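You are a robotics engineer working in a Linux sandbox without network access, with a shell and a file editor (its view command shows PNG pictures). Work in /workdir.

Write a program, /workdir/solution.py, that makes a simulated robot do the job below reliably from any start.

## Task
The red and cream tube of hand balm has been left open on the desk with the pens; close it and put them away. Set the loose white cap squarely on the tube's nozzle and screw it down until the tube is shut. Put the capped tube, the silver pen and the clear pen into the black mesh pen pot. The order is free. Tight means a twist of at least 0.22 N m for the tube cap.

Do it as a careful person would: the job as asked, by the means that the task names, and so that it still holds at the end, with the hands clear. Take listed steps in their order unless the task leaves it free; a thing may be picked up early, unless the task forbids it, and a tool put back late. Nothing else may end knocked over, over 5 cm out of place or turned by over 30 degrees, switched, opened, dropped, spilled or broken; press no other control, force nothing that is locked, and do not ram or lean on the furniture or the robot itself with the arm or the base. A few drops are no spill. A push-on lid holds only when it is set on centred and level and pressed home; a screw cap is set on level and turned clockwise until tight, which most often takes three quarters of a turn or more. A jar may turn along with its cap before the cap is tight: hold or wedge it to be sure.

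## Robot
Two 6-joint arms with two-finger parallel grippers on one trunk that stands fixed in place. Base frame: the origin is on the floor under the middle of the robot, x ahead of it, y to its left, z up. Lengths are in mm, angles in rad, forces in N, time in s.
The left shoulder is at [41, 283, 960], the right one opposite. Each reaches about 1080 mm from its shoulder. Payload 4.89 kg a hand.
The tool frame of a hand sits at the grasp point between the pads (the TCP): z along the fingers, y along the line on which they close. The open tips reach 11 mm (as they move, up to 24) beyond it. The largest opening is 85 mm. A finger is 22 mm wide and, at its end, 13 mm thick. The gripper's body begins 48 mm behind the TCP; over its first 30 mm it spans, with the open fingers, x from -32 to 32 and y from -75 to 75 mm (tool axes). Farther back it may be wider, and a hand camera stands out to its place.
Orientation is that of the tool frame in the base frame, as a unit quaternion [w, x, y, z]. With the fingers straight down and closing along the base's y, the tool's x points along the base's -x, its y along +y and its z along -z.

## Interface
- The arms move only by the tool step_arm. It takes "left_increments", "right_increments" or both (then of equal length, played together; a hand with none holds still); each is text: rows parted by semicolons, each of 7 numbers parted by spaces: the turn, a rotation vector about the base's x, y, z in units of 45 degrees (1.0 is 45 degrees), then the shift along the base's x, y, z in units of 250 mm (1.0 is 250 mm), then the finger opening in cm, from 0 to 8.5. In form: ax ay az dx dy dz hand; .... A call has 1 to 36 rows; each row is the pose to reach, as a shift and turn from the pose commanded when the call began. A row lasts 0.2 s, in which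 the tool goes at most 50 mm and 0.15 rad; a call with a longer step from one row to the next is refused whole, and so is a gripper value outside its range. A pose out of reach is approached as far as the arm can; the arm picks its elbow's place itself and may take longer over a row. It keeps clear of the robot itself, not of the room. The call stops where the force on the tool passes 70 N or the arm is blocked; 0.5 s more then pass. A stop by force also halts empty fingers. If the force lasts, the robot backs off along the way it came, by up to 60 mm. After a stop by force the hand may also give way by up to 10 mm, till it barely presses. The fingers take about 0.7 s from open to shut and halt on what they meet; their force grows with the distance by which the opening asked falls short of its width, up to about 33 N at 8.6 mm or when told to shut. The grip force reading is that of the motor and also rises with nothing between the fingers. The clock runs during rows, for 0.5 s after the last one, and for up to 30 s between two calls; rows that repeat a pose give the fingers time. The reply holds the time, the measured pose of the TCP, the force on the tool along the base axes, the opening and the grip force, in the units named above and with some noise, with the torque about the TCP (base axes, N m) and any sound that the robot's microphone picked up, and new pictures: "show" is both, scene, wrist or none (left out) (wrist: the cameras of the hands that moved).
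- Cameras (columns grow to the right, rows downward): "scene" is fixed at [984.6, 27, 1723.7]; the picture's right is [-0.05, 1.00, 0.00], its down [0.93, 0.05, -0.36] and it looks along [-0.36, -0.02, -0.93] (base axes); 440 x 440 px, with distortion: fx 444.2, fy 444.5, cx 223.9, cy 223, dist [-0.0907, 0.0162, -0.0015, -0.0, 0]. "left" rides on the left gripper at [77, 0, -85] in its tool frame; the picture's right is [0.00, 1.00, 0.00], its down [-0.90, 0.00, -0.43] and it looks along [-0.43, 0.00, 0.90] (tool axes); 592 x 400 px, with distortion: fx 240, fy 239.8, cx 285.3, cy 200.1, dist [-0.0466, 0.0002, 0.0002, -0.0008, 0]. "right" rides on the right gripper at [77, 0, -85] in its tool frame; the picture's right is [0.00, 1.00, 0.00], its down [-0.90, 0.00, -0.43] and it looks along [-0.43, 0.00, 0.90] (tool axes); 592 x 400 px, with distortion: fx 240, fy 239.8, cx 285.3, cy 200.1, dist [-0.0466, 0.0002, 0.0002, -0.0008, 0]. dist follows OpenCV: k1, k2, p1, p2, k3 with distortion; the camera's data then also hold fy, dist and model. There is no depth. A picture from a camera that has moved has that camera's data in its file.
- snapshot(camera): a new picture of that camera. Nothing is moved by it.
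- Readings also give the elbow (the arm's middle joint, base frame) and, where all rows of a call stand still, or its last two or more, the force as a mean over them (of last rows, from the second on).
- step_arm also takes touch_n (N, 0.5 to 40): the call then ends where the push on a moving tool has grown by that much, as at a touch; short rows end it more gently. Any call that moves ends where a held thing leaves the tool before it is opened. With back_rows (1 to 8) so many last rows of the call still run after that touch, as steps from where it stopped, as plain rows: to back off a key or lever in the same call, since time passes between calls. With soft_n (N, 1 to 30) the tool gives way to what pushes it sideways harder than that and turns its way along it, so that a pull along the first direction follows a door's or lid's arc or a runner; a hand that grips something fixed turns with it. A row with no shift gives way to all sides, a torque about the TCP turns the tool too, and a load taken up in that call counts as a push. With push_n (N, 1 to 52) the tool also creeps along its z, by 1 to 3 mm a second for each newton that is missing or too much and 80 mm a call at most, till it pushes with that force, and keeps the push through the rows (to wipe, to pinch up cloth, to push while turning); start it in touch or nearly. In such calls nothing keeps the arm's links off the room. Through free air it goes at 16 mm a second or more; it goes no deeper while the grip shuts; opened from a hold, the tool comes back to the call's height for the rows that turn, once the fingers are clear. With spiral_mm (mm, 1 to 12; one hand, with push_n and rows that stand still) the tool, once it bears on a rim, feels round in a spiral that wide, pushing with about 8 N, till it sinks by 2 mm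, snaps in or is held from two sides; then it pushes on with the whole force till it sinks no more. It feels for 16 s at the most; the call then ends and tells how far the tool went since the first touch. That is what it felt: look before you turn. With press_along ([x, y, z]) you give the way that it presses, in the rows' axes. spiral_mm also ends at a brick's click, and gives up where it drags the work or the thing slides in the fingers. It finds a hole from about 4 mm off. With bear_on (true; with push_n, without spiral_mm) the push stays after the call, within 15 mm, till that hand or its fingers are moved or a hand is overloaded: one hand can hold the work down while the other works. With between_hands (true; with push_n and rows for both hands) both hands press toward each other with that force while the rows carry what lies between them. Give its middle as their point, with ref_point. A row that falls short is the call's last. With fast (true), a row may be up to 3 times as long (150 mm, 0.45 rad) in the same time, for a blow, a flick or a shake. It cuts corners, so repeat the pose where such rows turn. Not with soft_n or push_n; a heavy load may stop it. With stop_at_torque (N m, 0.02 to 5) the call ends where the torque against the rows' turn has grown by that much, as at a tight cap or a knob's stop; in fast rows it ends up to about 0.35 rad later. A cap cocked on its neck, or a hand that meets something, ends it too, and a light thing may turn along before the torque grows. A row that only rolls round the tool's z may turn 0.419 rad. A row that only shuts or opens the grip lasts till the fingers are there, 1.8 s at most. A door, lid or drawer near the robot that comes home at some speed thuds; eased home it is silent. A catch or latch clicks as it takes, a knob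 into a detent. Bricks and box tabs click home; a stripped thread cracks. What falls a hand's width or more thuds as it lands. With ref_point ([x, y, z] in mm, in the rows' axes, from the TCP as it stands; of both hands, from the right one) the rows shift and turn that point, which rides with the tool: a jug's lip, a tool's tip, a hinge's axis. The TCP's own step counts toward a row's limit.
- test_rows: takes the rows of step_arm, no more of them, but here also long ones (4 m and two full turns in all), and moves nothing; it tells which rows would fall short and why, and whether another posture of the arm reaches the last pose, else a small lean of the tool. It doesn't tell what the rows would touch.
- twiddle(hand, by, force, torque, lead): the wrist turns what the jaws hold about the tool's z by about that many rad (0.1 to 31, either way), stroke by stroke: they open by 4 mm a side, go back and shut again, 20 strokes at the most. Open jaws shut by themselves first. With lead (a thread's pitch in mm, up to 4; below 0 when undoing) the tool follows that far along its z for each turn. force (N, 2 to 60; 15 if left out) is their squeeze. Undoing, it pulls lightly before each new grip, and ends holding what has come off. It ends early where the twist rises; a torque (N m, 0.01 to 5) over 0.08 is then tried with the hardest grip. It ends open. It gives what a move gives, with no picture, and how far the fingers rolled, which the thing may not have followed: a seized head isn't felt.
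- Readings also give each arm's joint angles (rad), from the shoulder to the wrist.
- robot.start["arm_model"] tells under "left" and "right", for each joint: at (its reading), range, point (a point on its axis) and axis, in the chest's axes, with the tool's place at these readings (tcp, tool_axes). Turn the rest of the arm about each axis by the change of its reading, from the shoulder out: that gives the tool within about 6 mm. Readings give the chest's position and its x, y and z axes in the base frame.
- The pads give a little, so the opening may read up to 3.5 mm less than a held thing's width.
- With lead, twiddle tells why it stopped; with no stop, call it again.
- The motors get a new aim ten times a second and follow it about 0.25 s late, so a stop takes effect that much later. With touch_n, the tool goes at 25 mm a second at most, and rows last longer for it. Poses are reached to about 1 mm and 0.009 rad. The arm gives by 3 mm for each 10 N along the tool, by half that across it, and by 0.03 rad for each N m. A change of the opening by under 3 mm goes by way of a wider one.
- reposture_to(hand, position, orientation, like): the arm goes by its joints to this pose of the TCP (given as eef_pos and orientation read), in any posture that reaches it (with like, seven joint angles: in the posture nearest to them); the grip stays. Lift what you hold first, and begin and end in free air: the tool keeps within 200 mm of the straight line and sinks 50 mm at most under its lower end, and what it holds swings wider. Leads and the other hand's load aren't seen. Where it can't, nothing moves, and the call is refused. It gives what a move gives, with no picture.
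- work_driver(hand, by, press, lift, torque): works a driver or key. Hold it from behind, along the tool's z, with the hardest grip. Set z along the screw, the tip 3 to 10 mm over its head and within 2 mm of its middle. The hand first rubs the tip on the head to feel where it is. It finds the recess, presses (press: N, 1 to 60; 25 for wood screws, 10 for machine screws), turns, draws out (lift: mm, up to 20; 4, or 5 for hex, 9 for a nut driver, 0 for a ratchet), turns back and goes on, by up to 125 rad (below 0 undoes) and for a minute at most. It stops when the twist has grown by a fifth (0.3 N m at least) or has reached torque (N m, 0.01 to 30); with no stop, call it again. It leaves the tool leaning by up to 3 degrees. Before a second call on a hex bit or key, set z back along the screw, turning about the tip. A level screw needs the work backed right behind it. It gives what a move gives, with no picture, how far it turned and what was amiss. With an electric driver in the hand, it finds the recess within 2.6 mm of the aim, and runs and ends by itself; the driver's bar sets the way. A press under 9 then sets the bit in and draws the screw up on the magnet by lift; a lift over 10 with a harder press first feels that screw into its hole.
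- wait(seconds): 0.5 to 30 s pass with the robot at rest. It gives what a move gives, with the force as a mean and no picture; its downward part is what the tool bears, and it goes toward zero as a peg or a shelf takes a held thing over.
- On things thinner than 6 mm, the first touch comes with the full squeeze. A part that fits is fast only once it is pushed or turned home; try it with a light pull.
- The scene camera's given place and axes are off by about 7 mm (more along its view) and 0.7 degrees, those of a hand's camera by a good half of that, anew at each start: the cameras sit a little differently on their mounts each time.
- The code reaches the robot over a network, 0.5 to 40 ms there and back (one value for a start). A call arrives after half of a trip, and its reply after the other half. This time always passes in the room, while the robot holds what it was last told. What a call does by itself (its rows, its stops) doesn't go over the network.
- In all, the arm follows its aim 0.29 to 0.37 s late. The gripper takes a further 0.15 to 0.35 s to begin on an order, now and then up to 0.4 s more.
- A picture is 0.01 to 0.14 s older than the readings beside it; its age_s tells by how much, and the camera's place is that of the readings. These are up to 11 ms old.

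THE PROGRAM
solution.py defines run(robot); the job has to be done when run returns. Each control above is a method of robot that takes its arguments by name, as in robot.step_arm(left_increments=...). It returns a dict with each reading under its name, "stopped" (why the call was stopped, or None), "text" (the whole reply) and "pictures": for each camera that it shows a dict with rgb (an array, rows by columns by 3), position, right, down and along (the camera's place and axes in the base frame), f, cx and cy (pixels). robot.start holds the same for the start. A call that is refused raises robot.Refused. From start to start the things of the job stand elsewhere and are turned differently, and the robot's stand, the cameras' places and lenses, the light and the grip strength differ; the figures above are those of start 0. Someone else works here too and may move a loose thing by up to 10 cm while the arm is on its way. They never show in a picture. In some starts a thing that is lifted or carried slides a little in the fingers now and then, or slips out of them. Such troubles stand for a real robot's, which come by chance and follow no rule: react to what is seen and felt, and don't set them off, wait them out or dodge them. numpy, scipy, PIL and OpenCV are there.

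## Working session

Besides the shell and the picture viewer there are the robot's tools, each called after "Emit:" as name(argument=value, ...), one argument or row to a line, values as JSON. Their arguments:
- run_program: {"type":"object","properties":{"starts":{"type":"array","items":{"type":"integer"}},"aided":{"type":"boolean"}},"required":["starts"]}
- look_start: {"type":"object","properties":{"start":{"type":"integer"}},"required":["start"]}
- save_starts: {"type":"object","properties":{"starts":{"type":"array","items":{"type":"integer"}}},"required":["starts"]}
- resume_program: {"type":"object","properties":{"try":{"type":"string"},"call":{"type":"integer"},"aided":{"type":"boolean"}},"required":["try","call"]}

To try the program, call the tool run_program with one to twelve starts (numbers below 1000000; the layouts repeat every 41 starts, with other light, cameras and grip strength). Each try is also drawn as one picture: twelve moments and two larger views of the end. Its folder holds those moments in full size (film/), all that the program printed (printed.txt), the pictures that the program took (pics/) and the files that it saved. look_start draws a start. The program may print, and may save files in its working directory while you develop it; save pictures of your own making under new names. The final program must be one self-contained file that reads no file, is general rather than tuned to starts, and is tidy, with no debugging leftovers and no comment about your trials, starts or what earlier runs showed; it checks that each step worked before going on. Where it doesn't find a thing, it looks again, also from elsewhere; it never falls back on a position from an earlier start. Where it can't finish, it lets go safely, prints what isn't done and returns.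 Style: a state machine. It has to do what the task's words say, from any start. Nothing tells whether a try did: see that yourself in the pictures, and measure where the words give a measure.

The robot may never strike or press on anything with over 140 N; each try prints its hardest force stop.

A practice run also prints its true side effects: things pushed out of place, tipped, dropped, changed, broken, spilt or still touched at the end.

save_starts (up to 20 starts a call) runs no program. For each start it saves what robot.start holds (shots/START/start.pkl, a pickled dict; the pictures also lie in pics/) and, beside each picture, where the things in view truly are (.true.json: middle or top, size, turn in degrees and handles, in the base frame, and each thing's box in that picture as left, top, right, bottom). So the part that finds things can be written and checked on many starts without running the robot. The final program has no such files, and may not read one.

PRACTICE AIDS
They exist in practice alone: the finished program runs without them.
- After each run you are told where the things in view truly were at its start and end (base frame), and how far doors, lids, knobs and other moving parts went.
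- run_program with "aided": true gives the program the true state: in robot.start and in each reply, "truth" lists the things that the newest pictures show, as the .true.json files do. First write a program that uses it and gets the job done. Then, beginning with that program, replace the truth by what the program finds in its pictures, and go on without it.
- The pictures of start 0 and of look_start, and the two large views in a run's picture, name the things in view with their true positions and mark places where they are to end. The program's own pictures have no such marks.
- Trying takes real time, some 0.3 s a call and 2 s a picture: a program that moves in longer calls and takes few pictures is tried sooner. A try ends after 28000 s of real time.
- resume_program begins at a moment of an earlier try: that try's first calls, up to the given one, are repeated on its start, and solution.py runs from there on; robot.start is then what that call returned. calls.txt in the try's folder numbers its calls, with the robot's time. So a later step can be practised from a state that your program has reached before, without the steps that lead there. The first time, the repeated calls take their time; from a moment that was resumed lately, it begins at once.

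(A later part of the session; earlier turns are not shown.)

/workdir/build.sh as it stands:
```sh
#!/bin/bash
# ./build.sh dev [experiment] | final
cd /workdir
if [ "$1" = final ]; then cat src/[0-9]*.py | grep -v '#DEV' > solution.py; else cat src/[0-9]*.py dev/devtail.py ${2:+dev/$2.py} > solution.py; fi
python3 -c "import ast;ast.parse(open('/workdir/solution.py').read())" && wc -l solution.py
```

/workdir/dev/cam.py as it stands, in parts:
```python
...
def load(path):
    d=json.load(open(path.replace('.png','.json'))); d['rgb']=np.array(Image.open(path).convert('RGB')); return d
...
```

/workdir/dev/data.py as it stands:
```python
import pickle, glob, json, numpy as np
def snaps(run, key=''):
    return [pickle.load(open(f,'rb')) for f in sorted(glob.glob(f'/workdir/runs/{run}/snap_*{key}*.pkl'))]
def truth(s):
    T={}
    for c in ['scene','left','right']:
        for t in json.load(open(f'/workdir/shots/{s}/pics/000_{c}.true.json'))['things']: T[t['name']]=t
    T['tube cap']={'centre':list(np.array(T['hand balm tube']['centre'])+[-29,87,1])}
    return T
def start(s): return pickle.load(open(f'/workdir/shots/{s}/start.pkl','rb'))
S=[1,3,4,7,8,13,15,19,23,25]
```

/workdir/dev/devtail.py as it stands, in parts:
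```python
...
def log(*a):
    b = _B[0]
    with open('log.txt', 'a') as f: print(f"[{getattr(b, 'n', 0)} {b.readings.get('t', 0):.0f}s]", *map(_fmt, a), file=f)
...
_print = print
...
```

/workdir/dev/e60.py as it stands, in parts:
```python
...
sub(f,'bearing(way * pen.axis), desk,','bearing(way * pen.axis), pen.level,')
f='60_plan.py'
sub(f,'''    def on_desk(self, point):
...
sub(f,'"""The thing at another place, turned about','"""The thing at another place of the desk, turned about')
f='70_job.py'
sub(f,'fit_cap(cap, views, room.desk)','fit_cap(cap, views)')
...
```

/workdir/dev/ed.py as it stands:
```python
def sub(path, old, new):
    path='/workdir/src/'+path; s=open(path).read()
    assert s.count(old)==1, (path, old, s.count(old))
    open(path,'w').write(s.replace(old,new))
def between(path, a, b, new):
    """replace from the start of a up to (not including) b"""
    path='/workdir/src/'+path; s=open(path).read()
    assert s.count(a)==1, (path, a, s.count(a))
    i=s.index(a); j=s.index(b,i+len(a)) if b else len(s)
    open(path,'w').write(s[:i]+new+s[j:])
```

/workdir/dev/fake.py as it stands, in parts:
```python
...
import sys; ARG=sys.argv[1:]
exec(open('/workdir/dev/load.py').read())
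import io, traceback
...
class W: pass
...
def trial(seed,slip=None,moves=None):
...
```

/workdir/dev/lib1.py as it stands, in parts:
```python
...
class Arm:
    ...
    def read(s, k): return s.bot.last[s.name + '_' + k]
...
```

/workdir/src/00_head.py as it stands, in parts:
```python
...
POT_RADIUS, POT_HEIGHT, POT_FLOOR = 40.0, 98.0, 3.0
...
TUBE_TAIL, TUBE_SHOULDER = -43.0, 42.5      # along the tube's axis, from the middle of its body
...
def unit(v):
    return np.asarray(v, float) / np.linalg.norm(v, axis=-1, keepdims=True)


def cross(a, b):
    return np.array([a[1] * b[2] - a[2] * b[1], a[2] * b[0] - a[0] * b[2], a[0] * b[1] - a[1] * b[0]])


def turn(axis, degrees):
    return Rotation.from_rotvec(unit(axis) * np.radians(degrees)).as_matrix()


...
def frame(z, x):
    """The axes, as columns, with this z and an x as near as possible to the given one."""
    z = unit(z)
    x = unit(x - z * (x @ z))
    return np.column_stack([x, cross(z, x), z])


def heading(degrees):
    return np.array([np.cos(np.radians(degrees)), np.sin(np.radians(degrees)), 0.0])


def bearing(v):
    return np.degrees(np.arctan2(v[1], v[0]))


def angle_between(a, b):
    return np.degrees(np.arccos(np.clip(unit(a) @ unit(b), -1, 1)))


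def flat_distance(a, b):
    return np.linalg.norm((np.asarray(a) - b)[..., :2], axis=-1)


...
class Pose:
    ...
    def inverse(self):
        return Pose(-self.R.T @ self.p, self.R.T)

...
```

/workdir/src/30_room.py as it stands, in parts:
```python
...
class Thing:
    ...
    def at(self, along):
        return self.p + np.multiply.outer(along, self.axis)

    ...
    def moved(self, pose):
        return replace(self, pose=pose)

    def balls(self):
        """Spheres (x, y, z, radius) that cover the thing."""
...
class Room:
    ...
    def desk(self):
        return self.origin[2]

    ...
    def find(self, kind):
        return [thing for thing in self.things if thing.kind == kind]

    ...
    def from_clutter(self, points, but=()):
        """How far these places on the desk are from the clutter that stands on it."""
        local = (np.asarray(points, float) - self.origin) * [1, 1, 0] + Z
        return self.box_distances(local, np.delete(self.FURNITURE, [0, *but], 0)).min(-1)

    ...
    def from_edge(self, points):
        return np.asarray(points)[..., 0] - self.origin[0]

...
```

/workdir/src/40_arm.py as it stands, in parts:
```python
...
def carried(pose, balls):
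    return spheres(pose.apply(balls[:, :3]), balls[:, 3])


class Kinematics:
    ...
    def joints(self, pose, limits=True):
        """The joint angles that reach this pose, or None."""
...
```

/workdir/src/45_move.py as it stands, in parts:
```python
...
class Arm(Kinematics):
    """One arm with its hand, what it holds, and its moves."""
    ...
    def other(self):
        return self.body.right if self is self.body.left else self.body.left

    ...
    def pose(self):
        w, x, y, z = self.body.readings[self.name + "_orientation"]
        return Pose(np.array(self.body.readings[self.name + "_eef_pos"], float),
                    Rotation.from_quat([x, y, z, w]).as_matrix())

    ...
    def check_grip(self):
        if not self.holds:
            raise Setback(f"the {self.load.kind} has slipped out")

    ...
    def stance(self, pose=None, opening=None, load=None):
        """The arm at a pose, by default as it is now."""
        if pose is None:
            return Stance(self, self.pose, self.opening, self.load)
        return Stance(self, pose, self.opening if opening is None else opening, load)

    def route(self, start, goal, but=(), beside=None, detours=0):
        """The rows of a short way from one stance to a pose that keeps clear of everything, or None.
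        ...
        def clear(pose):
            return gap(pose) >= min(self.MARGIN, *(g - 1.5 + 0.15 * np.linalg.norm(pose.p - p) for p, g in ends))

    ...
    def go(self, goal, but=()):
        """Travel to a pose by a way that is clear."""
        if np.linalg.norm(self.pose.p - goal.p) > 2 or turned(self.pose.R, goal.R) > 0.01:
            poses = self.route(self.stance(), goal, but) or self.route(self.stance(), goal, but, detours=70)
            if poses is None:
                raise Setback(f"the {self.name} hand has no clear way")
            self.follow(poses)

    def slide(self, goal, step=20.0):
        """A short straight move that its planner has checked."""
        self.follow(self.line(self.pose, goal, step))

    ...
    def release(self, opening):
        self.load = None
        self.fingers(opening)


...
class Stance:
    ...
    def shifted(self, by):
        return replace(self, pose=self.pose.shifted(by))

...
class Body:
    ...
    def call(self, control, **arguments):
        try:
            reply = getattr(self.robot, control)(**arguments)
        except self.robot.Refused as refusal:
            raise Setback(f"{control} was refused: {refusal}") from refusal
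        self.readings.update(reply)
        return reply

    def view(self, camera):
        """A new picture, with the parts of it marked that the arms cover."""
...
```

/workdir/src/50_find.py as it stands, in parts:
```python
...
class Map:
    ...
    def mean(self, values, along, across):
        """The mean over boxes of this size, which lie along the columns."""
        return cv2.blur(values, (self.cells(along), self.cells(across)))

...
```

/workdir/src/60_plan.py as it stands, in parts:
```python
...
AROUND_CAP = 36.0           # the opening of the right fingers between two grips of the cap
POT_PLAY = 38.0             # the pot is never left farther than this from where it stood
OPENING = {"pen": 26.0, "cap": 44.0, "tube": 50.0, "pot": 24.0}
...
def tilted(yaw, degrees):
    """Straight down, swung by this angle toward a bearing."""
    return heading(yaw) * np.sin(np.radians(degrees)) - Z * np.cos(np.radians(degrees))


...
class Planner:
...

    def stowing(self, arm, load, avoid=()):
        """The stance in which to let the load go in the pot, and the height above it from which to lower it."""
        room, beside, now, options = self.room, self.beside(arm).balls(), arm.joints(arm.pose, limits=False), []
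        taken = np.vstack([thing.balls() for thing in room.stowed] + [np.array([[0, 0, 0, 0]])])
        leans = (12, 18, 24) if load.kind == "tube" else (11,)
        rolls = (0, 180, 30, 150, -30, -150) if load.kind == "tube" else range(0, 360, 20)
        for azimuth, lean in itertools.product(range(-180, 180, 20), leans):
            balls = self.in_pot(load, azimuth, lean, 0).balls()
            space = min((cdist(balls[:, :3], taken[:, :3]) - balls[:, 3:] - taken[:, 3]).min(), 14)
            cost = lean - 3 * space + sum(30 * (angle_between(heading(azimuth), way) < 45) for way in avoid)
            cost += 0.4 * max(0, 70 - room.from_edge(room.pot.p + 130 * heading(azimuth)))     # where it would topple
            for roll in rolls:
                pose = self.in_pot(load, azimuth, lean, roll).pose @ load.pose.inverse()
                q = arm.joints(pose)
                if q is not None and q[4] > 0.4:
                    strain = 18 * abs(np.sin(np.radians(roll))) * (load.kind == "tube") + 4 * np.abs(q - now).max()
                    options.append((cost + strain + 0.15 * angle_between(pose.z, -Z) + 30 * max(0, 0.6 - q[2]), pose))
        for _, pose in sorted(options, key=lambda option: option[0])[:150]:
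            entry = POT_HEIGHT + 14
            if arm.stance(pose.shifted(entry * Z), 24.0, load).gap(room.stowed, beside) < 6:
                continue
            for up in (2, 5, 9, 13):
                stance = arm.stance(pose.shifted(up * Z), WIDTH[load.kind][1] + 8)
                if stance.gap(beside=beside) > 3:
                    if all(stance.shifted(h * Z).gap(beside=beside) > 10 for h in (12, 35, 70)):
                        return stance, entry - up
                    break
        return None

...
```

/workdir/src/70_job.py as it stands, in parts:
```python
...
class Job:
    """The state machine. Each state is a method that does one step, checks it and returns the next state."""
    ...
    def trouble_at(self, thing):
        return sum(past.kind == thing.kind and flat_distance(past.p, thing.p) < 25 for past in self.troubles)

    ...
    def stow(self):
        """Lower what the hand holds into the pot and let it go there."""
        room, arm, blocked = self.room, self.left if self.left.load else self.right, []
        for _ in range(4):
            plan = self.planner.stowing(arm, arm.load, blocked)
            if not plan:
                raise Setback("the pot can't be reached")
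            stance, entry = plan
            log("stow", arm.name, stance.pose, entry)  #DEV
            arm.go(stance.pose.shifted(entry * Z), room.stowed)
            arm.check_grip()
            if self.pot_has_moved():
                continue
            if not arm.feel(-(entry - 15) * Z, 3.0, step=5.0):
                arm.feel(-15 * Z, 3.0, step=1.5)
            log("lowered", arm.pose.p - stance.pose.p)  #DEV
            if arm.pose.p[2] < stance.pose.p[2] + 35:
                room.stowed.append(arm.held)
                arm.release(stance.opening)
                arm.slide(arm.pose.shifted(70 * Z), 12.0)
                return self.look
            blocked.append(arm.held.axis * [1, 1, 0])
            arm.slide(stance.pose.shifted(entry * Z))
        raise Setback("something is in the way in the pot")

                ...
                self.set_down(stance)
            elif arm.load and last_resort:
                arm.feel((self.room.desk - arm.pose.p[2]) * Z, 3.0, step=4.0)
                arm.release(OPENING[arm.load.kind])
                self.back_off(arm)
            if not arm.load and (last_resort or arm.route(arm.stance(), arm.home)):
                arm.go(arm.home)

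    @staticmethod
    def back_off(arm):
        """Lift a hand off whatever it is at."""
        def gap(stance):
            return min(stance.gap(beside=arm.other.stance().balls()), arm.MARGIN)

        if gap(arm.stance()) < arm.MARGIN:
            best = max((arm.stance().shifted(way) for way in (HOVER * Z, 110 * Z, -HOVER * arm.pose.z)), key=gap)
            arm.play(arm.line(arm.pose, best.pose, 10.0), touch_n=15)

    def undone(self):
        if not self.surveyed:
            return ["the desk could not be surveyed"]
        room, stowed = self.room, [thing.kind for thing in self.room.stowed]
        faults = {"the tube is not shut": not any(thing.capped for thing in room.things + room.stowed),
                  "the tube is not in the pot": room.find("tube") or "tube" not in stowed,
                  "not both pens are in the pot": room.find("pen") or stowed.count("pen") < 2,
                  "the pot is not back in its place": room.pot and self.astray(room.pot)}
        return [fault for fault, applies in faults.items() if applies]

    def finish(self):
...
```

```bash
cd /workdir; grep -h DROP runs/038*/log.txt | sed 's/^.*DROP//' | sort -n -k1,1 -k2,2
```

```text
 12 0 free 100 along/across/z [143, 84, -145]
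 12 0 free 101 along/across/z [100, -55, -153]
 12 0 free 101 along/across/z [14, 22, -152]
 12 0 free 101 along/across/z [47, 5, -155]
 12 0 free 101 along/across/z [62, 79, -151]
 12 0 free 101 along/across/z [88, 68, -144]
 12 0 free 105 along/across/z [187, 13, -153]
 12 0 free 105 along/across/z [96, -12, -154]
 12 0 free 116 along/across/z [86, -18, -155]
 12 0 free 119 along/across/z [144, 23, -149]
 12 0 free 119 along/across/z [202, 38, -149]
 12 0 free 119 along/across/z [209, -1, -145]
 12 0 free 119 along/across/z [91, 1, -153]
 12 90 free 104 along/across/z [-154, 58, -154]
 12 90 free 112 along/across/z [12, 50, -154]
 12 90 free 113 along/across/z [26, 97, -153]
 12 90 free 122 along/across/z [-5, 56, -153]
 12 90 free 122 along/across/z [-96, -33, -155]
 12 90 free 127 along/across/z [-52, 80, -155]
 12 90 free 142 along/across/z [-114, 43, -155]
 12 90 free 163 along/across/z [-14, 109, -154]
 12 90 free 163 along/across/z [-22, 65, -154]
 12 90 free 163 along/across/z [-26, 60, -154]
 12 90 free 163 along/across/z [-32, 46, -154]
 12 90 free 163 along/across/z [-32, 85, -154]
 12 90 free 163 along/across/z [9, 68, -153]
 24 0 free 101 along/across/z [-21, 4, -151]
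 24 0 free 101 along/across/z [11, 17, -153]
 24 0 free 101 along/across/z [19, 22, -152]
 24 0 free 101 along/across/z [24, 16, -154]
 24 0 free 101 along/across/z [26, 12, -154]
 24 0 free 101 along/across/z [5, -8, -154]
 24 0 free 101 along/across/z [68, 33, -145]
 24 0 free 105 along/across/z [-22, 39, -153]
 24 0 free 105 along/across/z [2, -2, -153]
 24 0 free 105 along/across/z [21, 11, -155]
 24 0 free 119 along/across/z [-14, 17, -155]
 24 0 free 119 along/across/z [-30, 16, -154]
 24 0 free 119 along/across/z [14, 36, -155]
 24 0 free 119 along/across/z [31, 0, -154]
 24 0 free 119 along/across/z [5, -19, -154]
 24 0 free 119 along/across/z [55, 19, -154]
 24 90 free 113 along/across/z [-135, -46, -155]
 24 90 free 120 along/across/z [-138, 9, -154]
 24 90 free 120 along/across/z [-88, -63, -154]
 24 90 free 122 along/across/z [-11, 58, -155]
 24 90 free 123 along/across/z [-100, 8, -154]
 24 90 free 127 along/across/z [-87, -66, -153]
 24 90 free 160 along/across/z [-106, -35, -154]
 24 90 free 160 along/across/z [-110, 12, -154]
 24 90 free 160 along/across/z [-14, 57, -154]
 24 90 free 160 along/across/z [-14, 95, -154]
 24 90 free 160 along/across/z [-3, 94, -155]
 24 90 free 160 along/across/z [-48, 77, -155]
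 24 90 free 160 along/across/z [-49, 65, -154]
 24 90 free 160 along/across/z [-57, -86, -153]
 24 90 free 160 along/across/z [23, 82, -157]
```

```bash
cd /workdir; cp -r src src_bak_2230; cd dev; cat > t94.py <<'E'
# exposure of carries to the pot, in the kinematic stand-in
import sys
src=open('/workdir/dev/fake.py').read().split("if __name__")[0]
exec(src)
_follow=Arm.follow; REC=[]
_stow=Job.stow
def follow(self,poses):
    if self.load and W.stowing:
        for p in poses+poses[-1:]*2:
            h=self.load.moved(p@self.load.pose); b=h.balls(); k=(b[:,2]-b[:,3]).argmin(); low=b[k,2]-b[k,3]-W.room.desk
            foot=h.at(TUBE_TAIL if h.kind=='tube' else -h.length/2)
            if low>70 and flat_distance(foot,W.room.pot.p)>25: REC.append((low,angle_between(h.axis,Z),abs(h.pose.R[2,0]),W.room.from_edge(h.p),bearing(h.axis)))
    return _follow(self,poses)
def stow(self):
    W.stowing=True; REC.clear(); arm=self.left if self.left.load else self.right; kind=arm.load.kind
    try: return _stow(self)
    finally:
        W.stowing=False; R=np.array(REC).reshape(-1,5)
        OUT.append(f"{kind} n{len(R)} top{R[:,0].max():.0f} lean{R[:,1].min():.0f}-{R[:,1].max():.0f} az{R[-1,4]:.0f} edge{R[:,3].min():.0f}")
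Arm.follow,Job.stow=follow,stow
bp=builtins.print
for seed in range(*map(int,ARG[0].split(':'))):
    W.stowing=False; OUT=[]; builtins.print=lambda *a,**k: OUT.insert(0,' '.join(map(str,a[:2]))+a[2].split()[0]+' sh'+a[2].split('shifts')[1].split()[0])
    trial(seed,0,0); bp(' | '.join(OUT),flush=True)
E
nproc; export OMP_NUM_THREADS=1; (for k in 0 1 2; do python3 t94.py $k:30:3 & done; wait) | sort -n > /tmp/before.txt; cat /tmp/before.txt
```

```text
2
0 ok  6s sh2 | tube n5 top114 lean12-12 az-20 edge118 | pen n7 top126 lean24-62 az-58 edge96 | pen n18 top125 lean27-90 az78 edge105
1 ok  6s sh2 | tube n8 top114 lean9-11 az-59 edge141 | pen n23 top244 lean21-90 az113 edge103 | pen n15 top158 lean58-90 az49 edge197
2 ok  10s sh3 | tube n6 top114 lean12-12 az-40 edge108 | pen n28 top155 lean3-90 az132 edge108 | pen n30 top220 lean8-90 az-80 edge51
3 ok  8s sh2 | tube n11 top177 lean11-21 az-38 edge91 | pen n17 top136 lean19-90 az-102 edge101 | pen n8 top141 lean9-36 az-3 edge97
4 ok  8s sh3 | tube n5 top114 lean12-12 az160 edge213 | pen n16 top133 lean28-88 az28 edge197 | pen n9 top130 lean21-63 az-68 edge222
5 ok  7s sh2 | tube n6 top114 lean12-12 az-20 edge35 | pen n13 top125 lean28-90 az82 edge118 | pen n18 top136 lean18-90 az61 edge136
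6 ok  6s sh2 | tube n5 top131 lean9-11 az-39 edge99 | pen n16 top154 lean36-90 az-55 edge98 | pen n16 top128 lean24-90 az78 edge105
7 ok  8s sh2 | tube n6 top114 lean12-12 az-20 edge44 | pen n25 top220 lean5-90 az100 edge41 | pen n18 top133 lean31-90 az-55 edge138
8 ok  17s sh2 | tube n6 top114 lean12-12 az-80 edge39 | pen n21 top154 lean23-90 az-41 edge113 | pen n15 top138 lean24-87 az-43 edge98
9 ok  10s sh3 | tube n6 top114 lean12-12 az-20 edge143 | pen n23 top133 lean13-90 az15 edge129 | pen n20 top124 lean19-90 az3 edge161
10 ok  12s sh3 | tube n6 top114 lean12-12 az-40 edge49 | pen n24 top154 lean4-90 az-107 edge126 | pen n19 top179 lean25-90 az-72 edge134
11 ok  6s sh2 | tube n10 top171 lean12-26 az-46 edge66 | pen n22 top154 lean15-90 az56 edge75 | pen n23 top154 lean14-90 az46 edge79
12 ok  8s sh2 | tube n5 top114 lean12-12 az-20 edge139 | pen n15 top179 lean38-90 az81 edge126 | pen n16 top154 lean31-90 az54 edge144
13 ok  6s sh2 | tube n6 top114 lean12-12 az-20 edge101 | pen n21 top126 lean19-90 az-11 edge100 | pen n28 top244 lean21-90 az-81 edge114
14 ok  9s sh2 | tube n6 top114 lean12-12 az-40 edge54 | pen n11 top143 lean11-59 az100 edge120 | pen n20 top151 lean11-90 az-80 edge130
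15 ok  5s sh0 | tube n5 top114 lean12-12 az-0 edge84 | pen n17 top132 lean25-90 az-57 edge79 | pen n16 top128 lean25-90 az50 edge91
16 ok  10s sh2 | tube n6 top114 lean12-12 az-120 edge142 | pen n6 top126 lean21-48 az51 edge127 | pen n25 top162 lean14-90 az170 edge150
17 ok  11s sh3 | tube n11 top177 lean11-21 az-38 edge107 | pen n17 top123 lean36-90 az76 edge87 | pen n14 top135 lean21-83 az-84 edge114
18 ok  8s sh2 | tube n6 top114 lean12-12 az-60 edge35 | pen n23 top137 lean3-90 az67 edge101 | pen n17 top132 lean24-86 az13 edge127
19 ok  19s sh3 | tube n12 top114 lean14-26 az-87 edge124 | pen n10 top149 lean11-48 az80 edge76 | pen n10 top146 lean11-38 az-40 edge84
20 ok  7s sh2 | tube n11 top171 lean14-26 az-67 edge101 | pen n16 top130 lean39-90 az107 edge93 | pen n9 top130 lean21-63 az-86 edge90
21 ok  10s sh3 | tube n6 top114 lean12-12 az-40 edge44 | pen n17 top141 lean4-83 az82 edge107 | pen n17 top154 lean29-90 az53 edge133
22 ok  8s sh2 | tube n9 top147 lean13-21 az-67 edge104 | pen n22 top154 lean12-90 az-39 edge97 | pen n21 top155 lean18-90 az-125 edge104
23 ok  10s sh2 | tube n5 top114 lean12-12 az140 edge178 | pen n16 top136 lean18-85 az-97 edge197 | pen n23 top135 lean32-90 az78 edge199
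24 ok  19s sh2 | tube n6 top114 lean12-12 az-80 edge34 | pen n21 top154 lean23-90 az-41 edge110 | pen n16 top135 lean21-90 az-32 edge94
25 ok  24s sh3 | tube n5 top114 lean12-12 az-140 edge89 | pen n12 top130 lean15-70 az-31 edge152 | pen n23 top154 lean10-90 az-75 edge145
26 ok  10s sh2 | tube n6 top114 lean12-12 az-20 edge112 | pen n19 top155 lean28-90 az69 edge115 | pen n21 top129 lean28-90 az13 edge123
27 ok  12s sh2 | tube n10 top171 lean12-26 az-46 edge86 | pen n18 top130 lean23-90 az49 edge102 | pen n15 top154 lean36-90 az-55 edge92
28 ok  6s sh2 | tube n8 top114 lean12-16 az-76 edge138 | pen n20 top132 lean21-90 az81 edge147 | pen n18 top141 lean23-91 az-38 edge160
29 ok  7s sh1 | tube n5 top114 lean12-12 az-0 edge110 | pen n13 top131 lean23-90 az57 edge101 | pen n18 top133 lean24-90 az-53 edge108
```

```bash
cd /workdir/dev; python3 - <<'E'
from ed import *
sub('60_plan.py', '''    def stowing(self, arm, load, avoid=()):
        """The stance in which to let the load go in the pot, and the height above it from which to lower it."""
''', '''    @staticmethod
    def slanted(pose, load):
        """The hand's pose, swung about the held tube's tail until the tube leans well onto its flat side.

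        Should it fall like this, it stays near where it lands; an upright tube can spring off the desk.
        """
        tube = load.moved(pose @ load.pose)
        tail, swing = tube.at(TUBE_TAIL), turn(cross(Z, tube.axis), CARRYING_LEAN - angle_between(tube.axis, Z))
        return Pose(tail, swing) @ pose.shifted(-tail)

    def stowing(self, arm, load, avoid=()):
        """The stance in which to let the load go in the pot, and the height above it from which to lower it."""
''')
sub('60_plan.py', '''                    strain = 18 * abs(np.sin(np.radians(roll))) * (load.kind == "tube") + 4 * np.abs(q - now).max()
                    options.append((cost + strain + 0.15 * angle_between(pose.z, -Z) + 30 * max(0, 0.6 - q[2]), pose))
        for _, pose in sorted(options, key=lambda option: option[0])[:150]:
            entry = POT_HEIGHT + 14
''', '''                    strain = 4 * np.abs(q - now).max() + 0.15 * angle_between(pose.z, -Z) + 30 * max(0, 0.6 - q[2])
                    if load.kind == "tube":
                        strain += 18 * abs(np.sin(np.radians(roll)))
                        strain += 40 * (arm.joints(self.slanted(pose.shifted(1.3 * POT_HEIGHT * Z), load)) is None)
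                    options.append((cost + strain, pose))
        for _, pose in sorted(options, key=lambda option: option[0])[:150]:
            lowest = (carried(pose, load.balls()) @ [0, 0, 1, -1]).min()
            entry = room.desk + POT_HEIGHT + arm.MARGIN + 2 - lowest
''')
sub('60_plan.py', '''POT_PLAY = 38.0 ''', '''CARRYING_LEAN = 26.0        # of the shut tube on its way to the pot
POT_PLAY = 38.0 ''')
sub('70_job.py', '''            arm.go(stance.pose.shifted(entry * Z), room.stowed)
            arm.check_grip()
''', '''            over = stance.pose.shifted(entry * Z)
            if arm.load.kind == "tube":
                slanted = self.planner.slanted(over, arm.load)
                if arm.route(arm.stance(), slanted, room.stowed):
                    arm.go(slanted, room.stowed)
            arm.go(over, room.stowed)
            arm.check_grip()
''')
sub('70_job.py', '''            arm.slide(stance.pose.shifted(entry * Z))
        raise''', '''            arm.slide(over)
        raise''')
E
export OMP_NUM_THREADS=1; (for k in 0 1; do python3 t94.py $k:30:2 & done; wait) | sort -n > /tmp/after.txt; cat /tmp/after.txt
```

```text
0 ok  4s sh2 | tube n5 top131 lean9-20 az-20 edge101 | pen n6 top115 lean11-11 az-60 edge103 | pen n6 top115 lean11-11 az100 edge95
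1 ok  4s sh2 | tube n6 top115 lean26-26 az-60 edge152 | pen n23 top244 lean21-90 az113 edge103 | pen n6 top115 lean11-11 az-20 edge184
2 ok  6s sh3 | tube n6 top115 lean26-26 az-60 edge110 | pen n28 top155 lean3-90 az132 edge108 | pen n6 top115 lean11-11 az-20 edge142
3 ok  6s sh2 | tube n6 top133 lean20-24 az-65 edge95 | pen n6 top115 lean11-11 az80 edge99 | pen n6 top115 lean11-11 az-40 edge107
4 ok  5s sh3 | tube n5 top115 lean26-26 az160 edge203 | pen n6 top115 lean11-11 az20 edge243 | pen n5 top115 lean11-11 az-60 edge233
5 ok  4s sh2 | tube n6 top115 lean26-26 az-40 edge41 | pen n13 top130 lean28-90 az82 edge118 | pen n6 top115 lean11-11 az0 edge147
6 ok  4s sh2 | tube n12 top147 lean14-21 az-46 edge103 | pen n6 top115 lean11-11 az100 edge100 | pen n24 top179 lean20-90 az32 edge117
7 ok  5s sh2 | tube n6 top115 lean26-26 az-40 edge50 | pen n28 top244 lean5-90 az112 edge100 | pen n6 top115 lean11-11 az0 edge155
8 ok  10s sh2 | tube n11 top115 lean25-26 az-86 edge118 | pen n21 top154 lean23-90 az-41 edge113 | pen n5 top115 lean11-11 az-40 edge56
9 ok  5s sh3 | tube n6 top115 lean26-26 az-40 edge79 | pen n23 top137 lean13-90 az15 edge129 | pen n6 top115 lean11-11 az-0 edge177
10 ok  8s sh3 | tube n6 top115 lean26-26 az-60 edge122 | pen n21 top131 lean4-90 az-107 edge126 | pen n6 top115 lean11-11 az-20 edge161
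11 ok  4s sh2 | tube n5 top130 lean24-24 az-68 edge71 | pen n6 top115 lean11-11 az80 edge71 | pen n6 top115 lean11-11 az-19 edge83
12 ok  4s sh2 | tube n6 top115 lean26-26 az-40 edge109 | pen n6 top115 lean11-11 az100 edge109 | pen n6 top115 lean11-11 az0 edge137
13 ok  4s sh2 | tube n6 top115 lean26-26 az-60 edge102 | pen n6 top115 lean11-11 az100 edge107 | pen n6 top115 lean11-11 az-100 edge114
14 ok  5s sh2 | tube n5 top130 lean16-22 az-64 edge129 | pen n5 top115 lean11-11 az100 edge114 | pen n6 top115 lean11-11 az-100 edge139
15 ok  3s sh0 | tube n11 top147 lean14-23 az-25 edge75 | pen n6 top115 lean11-11 az-60 edge69 | pen n6 top115 lean11-11 az20 edge88
16 ok  6s sh2 | tube n13 top115 lean26-26 az-114 edge132 | pen n6 top115 lean11-11 az40 edge182 | pen n6 top115 lean11-11 az120 edge151
17 ok  5s sh2 | tube n6 top133 lean20-24 az-65 edge110 | pen n6 top115 lean11-11 az80 edge111 | pen n6 top115 lean11-11 az-100 edge102
18 ok  5s sh2 | tube n13 top115 lean21-25 az-82 edge109 | pen n23 top142 lean6-90 az31 edge108 | pen n6 top115 lean11-11 az-40 edge138
19 ok  11s sh3 | tube n11 top115 lean25-26 az-86 edge127 | pen n6 top115 lean11-11 az80 edge141 | pen n10 top151 lean11-38 az-40 edge84
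20 ok  4s sh2 | tube n13 top171 lean24-26 az-68 edge98 | pen n6 top115 lean11-11 az80 edge96 | pen n6 top115 lean11-11 az-40 edge118
21 ok  5s sh3 | tube n5 top130 lean19-23 az-67 edge121 | pen n6 top115 lean11-11 az80 edge137 | pen n6 top115 lean11-11 az-20 edge155
22 ok  4s sh2 | tube n12 top147 lean21-24 az-66 edge97 | pen n21 top154 lean16-90 az-35 edge104 | pen n26 top164 lean10-90 az55 edge111
23 ok  5s sh2 | tube n5 top115 lean26-26 az140 edge171 | pen n5 top115 lean11-11 az-60 edge233 | pen n6 top115 lean11-11 az20 edge225
24 ok  11s sh2 | tube n11 top115 lean25-26 az-86 edge114 | pen n21 top154 lean23-90 az-41 edge110 | pen n6 top115 lean11-11 az-40 edge147
25 ok  18s sh3 | tube n7 top115 lean26-26 az-140 edge152 | pen n6 top115 lean11-11 az20 edge207 | pen n20 top130 lean5-90 az-64 edge153
26 ok  6s sh2 | tube n6 top115 lean26-26 az-60 edge113 | pen n19 top155 lean28-90 az69 edge115 | pen n6 top115 lean11-11 az-20 edge145
27 ok  7s sh2 | tube n13 top171 lean24-26 az-68 edge89 | pen n6 top115 lean11-11 az80 edge91 | pen n6 top115 lean11-11 az-20 edge109
28 ok  5s sh2 | tube n5 top115 lean26-26 az120 edge63 | pen n6 top115 lean11-11 az-40 edge180 | pen n5 top115 lean11-11 az-100 edge174
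29 ok  5s sh1 | tube n12 top147 lean14-23 az-24 edge95 | pen n6 top115 lean11-11 az20 edge113 | pen n6 top115 lean11-11 az-60 edge103
```

```bash
cd /workdir/dev; cat > exppen.py <<'E'

_S = dict(n=0)
def stow(self):
    room, arm = self.room, self.left if self.left.load else self.right
    lean, tip = [(11, 115), (11, 45), (35, 115), (35, 45), (65, 115)][(_S['n'] + int(room.pot.p[1])) % 5]
    best, L, now = None, arm.load.length, arm.joints(arm.pose, limits=False)
    for x, y, az, roll in itertools.product((160, 190), range(0, 200, 50), (-90, -60, 60, 90), range(0, 360, 30)):
        axis = -tilted(az + 180, lean)
        place = room.origin + [x, y, tip + L / 2 * axis[2]]
        pose = Pose(place, frame(axis, heading(az + 90)) @ turn(Z, roll)) @ arm.load.pose.inverse()
        q = arm.joints(pose)
        if q is None or q[4] < 0.4 or arm.stance(pose, 40, arm.load).gap(beside=arm.other.stance().balls()) < 20: continue
        free = min([flat_distance(t.balls()[:, :3], place).min() for t in room.things + [room.pot]] + [room.from_clutter(place) + 20])
        s = min(free, 110) + 0.3 * x - 8 * np.abs(q - now).max()
        if best is None or s > best[0]: best = s, pose, free
    if not best: raise SystemExit
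    arm.go(best[1])
    held = arm.held
    name = 'silver pen' if L < 154 else 'clear pen'
    arm.release(50.0)
    self.body.call('wait', seconds=2.0)
    arm.go(arm.home)
    self.body.view('scene')
    T = {t['name']: t for t in self.body.readings.get('truth') or []}
    ds = sorted((np.array(T[n]['centre']) - held.p for n in ('silver pen', 'clear pen') if n in T and (not room.find('pen') or flat_distance(T[n]['centre'], room.find('pen')[0].p) > 25)), key=lambda d: np.hypot(*d[:2]))
    b = bearing(held.axis)
    log('DROP', lean, tip, [(round(d @ heading(b)), round(d @ heading(b + 90))) for d in ds], 'FLOOR' * any(d[2] < -400 for d in ds))
    _S['n'] += 1
    self.troubles = []
    if _S['n'] >= 15: raise SystemExit
    return self.look
def choose(self):
    pens = sorted(self.room.find('pen'), key=lambda pen: flat_distance(pen.p, self.room.origin + [150, 100, 0]) + 300 * self.trouble_at(pen))
    if not pens or self.setbacks > 8: raise SystemExit
    self.target = pens[0]
    return self.inspect_pen
Job.stow, Job.choose = stow, choose
def print(*a, **k):
    if 'file' in k: _print(*a, **k)
E
cd ..; ./build.sh dev exppen
```

```text
2311 solution.py
```

Emit:
run_program(
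  starts=[164,176,217,171],
  aided=true,
)

```text
start 164: the program ran to its end; ended at 1396 s after 698 calls; force stops 0; side effects: none; picture: runs/039_start164/film.png
truly, at the start (base frame, mm): hand balm tube middle [799.0, 143.0, 759.0], turned -1.0 degrees; pen pot middle [724.0, -132.0, 802.0], turned 34.0 degrees; silver pen middle [827.0, 35.0, 758.0], turned -35.0 degrees; clear pen middle [932.0, 59.0, 758.0], turned 109.0 degrees; tube cap middle [770.0, 230.0, 760.0], turned -90.0 degrees
truly, at the end (base frame, mm): hand balm tube middle [797.0, 142.0, 759.0], turned -4.0 degrees; pen pot middle [724.0, -132.0, 802.0], turned 34.0 degrees; silver pen middle [896.0, 101.0, 758.0], turned -113.0 degrees; clear pen middle [829.0, 52.0, 758.0], turned 67.0 degrees; tube cap middle [770.0, 230.0, 760.0], turned -90.0 degrees
truly, parts that move: volume knob turns from 0 (shut) to 270 (open) degrees: 0 at the start, 0 to 0 on the way, 0 at the end; mic gain knob turns from 0 (shut) to 270 (open) degrees: 0 at the start, 0 to 0 on the way, 0 at the end; line gain knob turns from 0 (shut) to 270 (open) degrees: 0 at the start, 0 to 0 on the way, 0 at the end; monitor screen turns from 0 (shut) to 16 (open) degrees: -0 at the start, -0 to -0 on the way, -0 at the end; bench side speaker power button slides from 0 (shut) to 2 (open) mm: -0 at the start, -0 to -0 on the way, -0 at the end; mouse click button slides from 0 (shut) to 1 (open) mm: -0 at the start, -0 to -0 on the way, -0 at the end; monitor brighter button slides from 0 (shut) to 2 (open) mm: -0 at the start, -0 to -0 on the way, -0 at the end; mouse wheel turns from 0 (shut) to 360 (open) degrees: 0 at the start, 0 to 0 on the way, 0 at the end

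start 176: the program ran to its end; ended at 1322 s after 670 calls; force stops 0; side effects: none; picture: runs/039_start176/film.png
truly, at the start (base frame, mm): hand balm tube middle [799.0, 143.0, 759.0], turned -1.0 degrees; pen pot middle [745.0, -83.0, 802.0], turned -13.0 degrees; silver pen middle [864.0, -92.0, 758.0], turned 91.0 degrees; clear pen middle [957.0, 32.0, 758.0], turned 67.0 degrees; tube cap middle [770.0, 230.0, 760.0], turned -90.0 degrees
truly, at the end (base frame, mm): hand balm tube middle [799.0, 143.0, 759.0], turned -1.0 degrees; pen pot middle [745.0, -83.0, 802.0], turned -13.0 degrees; silver pen middle [880.0, 166.0, 758.0], turned 61.0 degrees; clear pen middle [878.0, 49.0, 758.0], turned 75.0 degrees; tube cap middle [770.0, 230.0, 760.0], turned -90.0 degrees
truly, parts that move: volume knob turns from 0 (shut) to 270 (open) degrees: 0 at the start, 0 to 0 on the way, 0 at the end; mic gain knob turns from 0 (shut) to 270 (open) degrees: 0 at the start, 0 to 0 on the way, 0 at the end; line gain knob turns from 0 (shut) to 270 (open) degrees: 0 at the start, 0 to 0 on the way, 0 at the end; monitor screen turns from 0 (shut) to 16 (open) degrees: -0 at the start, -0 to -0 on the way, -0 at the end; bench side speaker power button slides from 0 (shut) to 2 (open) mm: -0 at the start, -0 to -0 on the way, -0 at the end; mouse click button slides from 0 (shut) to 1 (open) mm: -0 at the start, -0 to -0 on the way, -0 at the end; monitor power button slides from 0 (shut) to 2 (open) mm: -0 at the start, -0 to -0 on the way, -0 at the end; monitor dimmer button slides from 0 (shut) to 2 (open) mm: -0 at the start, -0 to -0 on the way, -0 at the end

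start 217: the program ran to its end; ended at 1124 s after 575 calls; force stops 0; side effects: none; picture: runs/039_start217/film.png
truly, at the start (base frame, mm): hand balm tube middle [799.0, 143.0, 759.0], turned -1.0 degrees; pen pot middle [745.0, -83.0, 802.0], turned -13.0 degrees; silver pen middle [864.0, -92.0, 758.0], turned 91.0 degrees; clear pen middle [957.0, 32.0, 758.0], turned 67.0 degrees
truly, at the end (base frame, mm): hand balm tube middle [799.0, 143.0, 759.0], turned -1.0 degrees; pen pot middle [708.0, -136.0, 802.0], turned -14.0 degrees; silver pen middle [853.0, 71.0, 758.0], turned 60.0 degrees; clear pen middle [912.0, 94.0, 758.0], turned 62.0 degrees; tube cap middle [770.0, 230.0, 760.0], turned -90.0 degrees
truly, parts that move: volume knob turns from 0 (shut) to 270 (open) degrees: 0 at the start, 0 to 0 on the way, 0 at the end; mic gain knob turns from 0 (shut) to 270 (open) degrees: 0 at the start, 0 to 0 on the way, 0 at the end; line gain knob turns from 0 (shut) to 270 (open) degrees: 0 at the start, 0 to 0 on the way, 0 at the end; monitor screen turns from 0 (shut) to 16 (open) degrees: -0 at the start, -0 to -0 on the way, -0 at the end; bench side speaker power button slides from 0 (shut) to 2 (open) mm: -0 at the start, -0 to -0 on the way, -0 at the end; mouse click button slides from 0 (shut) to 1 (open) mm: -0 at the start, -0 to -0 on the way, -0 at the end; monitor dimmer button slides from 0 (shut) to 2 (open) mm: -0 at the start, -0 to -0 on the way, -0 at the end; monitor brighter button slides from 0 (shut) to 2 (open) mm: -0 at the start, -0 to -0 on the way, -0 at the end

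start 171: the program ran to its end; ended at 1099 s after 545 calls; force stops 0; side effects: none; picture: runs/039_start171/film.png
truly, at the start (base frame, mm): hand balm tube middle [799.0, 143.0, 759.0], turned -1.0 degrees; pen pot middle [756.0, -42.0, 802.0], turned -102.0 degrees; silver pen middle [957.0, 48.0, 758.0], turned -24.0 degrees; clear pen middle [894.0, 223.0, 758.0], turned -119.0 degrees; tube cap middle [770.0, 230.0, 760.0], turned -90.0 degrees
truly, at the end (base frame, mm): hand balm tube middle [799.0, 143.0, 759.0], turned -1.0 degrees; pen pot middle [756.0, -42.0, 802.0], turned -102.0 degrees; silver pen middle [897.0, -51.0, 758.0], turned -59.0 degrees; clear pen middle [948.0, 229.0, 764.0], turned -117.0 degrees; tube cap middle [770.0, 230.0, 760.0], turned -90.0 degrees
truly, parts that move: volume knob turns from 0 (shut) to 270 (open) degrees: 0 at the start, 0 to 0 on the way, 0 at the end; mic gain knob turns from 0 (shut) to 270 (open) degrees: 0 at the start, 0 to 0 on the way, 0 at the end; line gain knob turns from 0 (shut) to 270 (open) degrees: 0 at the start, 0 to 0 on the way, 0 at the end; monitor screen turns from 0 (shut) to 16 (open) degrees: -0 at the start, -0 to -0 on the way, -0 at the end; bench side speaker power button slides from 0 (shut) to 2 (open) mm: -0 at the start, -0 to -0 on the way, -0 at the end; mouse click button slides from 0 (shut) to 1 (open) mm: -0 at the start, -0 to -0 on the way, -0 at the end; monitor power button slides from 0 (shut) to 2 (open) mm: -0 at the start, -0 to -0 on the way, -0 at the end; clear pen button slides from 0 (shut) to 4 (open) mm: -0 at the start, -0 to -0 on the way, -0 at the end
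```

```bash
cd /workdir; grep -h DROP runs/039*/log.txt | sed 's/^.*DROP//' | sort -n -k1,1 -k2,2 | awk '{k=$1" "$2; $1=$2=""; a[k]=a[k] $0} END{for(k in a) print k":"a[k]}' | sed 's/  */ /g'
```

```text
11 45: [(100, 27), (-89, 54)] [(105, -10)] [(114, -12)] [(7, 0)] [(74, 3)] [(77, -2)] [(86, -9)] [(87, -5)] [(89, 5)] [(90, 10)] [(92, 30)] [(96, 8)] [(96, 8)] [(98, 11), (174, 43)]
65 115: [(29, -5)] [(29, 19)] [(34, -26)] [(37, -2)] [(41, -4)] [(44, -1)] [(44, 10)] [(51, 53)] [(53, 11)] [(56, 4)] [(58, 0)] [(62, 9)] [(66, -7)] [(96, 4)]
35 45: [(68, 9), (224, -41)] [(71, 1)] [(72, -11)] [(73, 20)] [(74, -9)] [(74, 0)] [(74, 26)] [(78, 9)] [(91, -12)] [(91, -49)]
35 115: [(100, -7)] [(101, -19)] [(155, -17)] [(166, -25)] [(203, -5)] [(80, 0)] [(88, 5)] [(90, -14)] [(91, 23)] [(94, 16)] [(97, -5)]
11 115: [(100, 27)] [(101, 40)] [(103, -47)] [(112, 25)] [(157, 21)] [(80, -3)] [(84, -4)] [(84, 0)] [(88, 9)] [(93, 36)] [(98, 26)]
```

```bash
cd /workdir/dev; cat > t95.py <<'E'
# landing risk of all carries, in the kinematic stand-in
import sys,os
src=open('/workdir/dev/fake.py').read().split("if __name__")[0]
src=src.replace("open('/workdir/dev/load.py').read()","open('/workdir/dev/load.py').read().replace('/workdir/src/','/workdir/'+os.environ.get('SRC','src')+'/')")
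exec(src)
_follow=Arm.follow; RNG=np.random.default_rng(0); N=RNG.normal(size=(300,2))
def risk(h):
    r=W.room; b=h.balls(); low=(b[:,2]-b[:,3]).min()-r.desk; lean=angle_between(h.axis,Z); way=unit(h.axis*[1,1,0]+1e-9); side=cross(Z,way)
    foot=h.at({'tube':TUBE_TAIL,'pen':-h.length/2,'cap':0}[h.kind])
    if low>95 and flat_distance(foot,r.pot.p)<28: return np.zeros(2)
    k=np.clip(low/115,0.1,2)**.7
    if h.kind=='pen': m=np.interp(lean,[11,35,65,90],[90,85,45,5])*(0.85+.3*k); sa,sc=12+18*k,8+14*k
    elif h.kind=='cap': m=0; sa=sc=38*k**1.3
    elif lean>70: m=0; sa=sc=15*k
    else:
        flat=abs(h.pose.R[:,0]@way)<0.6
        m,sa,sc=((np.interp(lean,[12,24],[110,25]),np.interp(lean,[12,24],[65,38]),np.interp(lean,[12,24],[50,22])) if flat else (-45,55,70)); m,sa,sc=m*k,sa*k,sc*k
    P=h.p+np.outer(m+sa*N[:,0],way)+np.outer(sc*N[:,1],side)
    far=(r.from_clutter(P,[3])<0)|(r.from_edge(P)>340)|(P[:,0]>1080)
    return np.array([(r.from_edge(P)<8).mean(),far.mean()])
def follow(self,poses):
    if self.load and np.linalg.norm(poses[-1].p-self.pose.p)>50:
        for p in poses+poses[-1:]: R=risk(self.load.moved(p@self.load.pose)); key=self.load.kind+'+'*self.load.capped; TOT.setdefault(key,np.zeros(3)); TOT[key]+=[*R,1]; MINE.setdefault(key,np.zeros(3)); MINE[key]+=[*R,1]
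    return _follow(self,poses)
Arm.follow=follow
bp=builtins.print; TOT={}
for seed in range(*map(int,ARG[0].split(':'))):
    OUT=[]; MINE={}; builtins.print=lambda *a,**k: OUT.insert(0,' '.join(map(str,a[:2])))
    trial(seed,0,0)
    if 'FAIL' in OUT[0] or 'V' in os.environ and max(v[:2].sum() for v in MINE.values())>1.5: bp(OUT[0],{k:v.round(1).tolist() for k,v in MINE.items()},flush=True)
bp(os.environ.get('SRC','src'),{k:(v.round(1).tolist()) for k,v in TOT.items()})
E
export OMP_NUM_THREADS=1; SRC=src_bak_2230 python3 t95.py 0:30 & V=1 python3 t95.py 0:30; wait
```

```text
0 ok   {'cap': [0.0, 0.0, 26.0], 'tube': [0.0, 0.0, 37.0], 'tube+': [0.0, 0.0, 14.0], 'pen': [0.0, 9.6, 55.0]}
1 ok   {'tube': [0.0, 0.0, 33.0], 'cap': [0.1, 0.0, 18.0], 'tube+': [0.0, 0.0, 19.0], 'pen': [0.0, 2.7, 64.0]}
4 ok   {'tube': [0.0, 0.0, 32.0], 'cap': [0.0, 0.0, 24.0], 'tube+': [0.0, 0.0, 18.0], 'pen': [0.0, 4.0, 71.0]}
7 ok   {'cap': [0.0, 0.0, 26.0], 'tube': [0.0, 0.0, 33.0], 'tube+': [0.1, 0.0, 17.0], 'pen': [1.9, 2.1, 76.0]}
9 ok   {'tube': [0.0, 0.1, 34.0], 'cap': [0.0, 0.0, 21.0], 'tube+': [0.0, 0.0, 19.0], 'pen': [0.0, 2.2, 76.0]}
10 ok   {'cap': [0.0, 0.0, 29.0], 'tube': [0.0, 0.0, 30.0], 'tube+': [0.0, 0.0, 19.0], 'pen': [0.0, 2.4, 79.0]}
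17 ok   {'cap': [0.0, 0.0, 26.0], 'tube': [0.0, 0.0, 19.0], 'tube+': [0.0, 0.0, 15.0], 'pen': [0.0, 8.6, 67.0]}
21 ok   {'cap': [0.1, 0.0, 19.0], 'tube': [0.0, 0.0, 30.0], 'tube+': [0.0, 0.0, 14.0], 'pen': [0.0, 1.6, 74.0]}
23 ok   {'cap': [0.0, 0.0, 26.0], 'tube': [0.0, 0.0, 30.0], 'tube+': [0.0, 0.0, 17.0], 'pen': [0.0, 9.0, 69.0]}
25 ok   {'cap': [0.1, 0.0, 20.0], 'tube': [0.0, 0.0, 24.0], 'tube+': [0.0, 0.0, 21.0], 'pen': [0.0, 7.4, 82.0]}
src {'cap': [1.7, 0.0, 667.0], 'tube': [0.0, 0.1, 829.0], 'tube+': [3.7, 1.2, 524.0], 'pen': [2.5, 55.0, 2041.0]}
src_bak_2230 {'cap': [1.7, 0.0, 667.0], 'tube': [0.0, 0.1, 829.0], 'tube+': [9.1, 3.1, 515.0], 'pen': [5.5, 3.4, 1920.0]}
```

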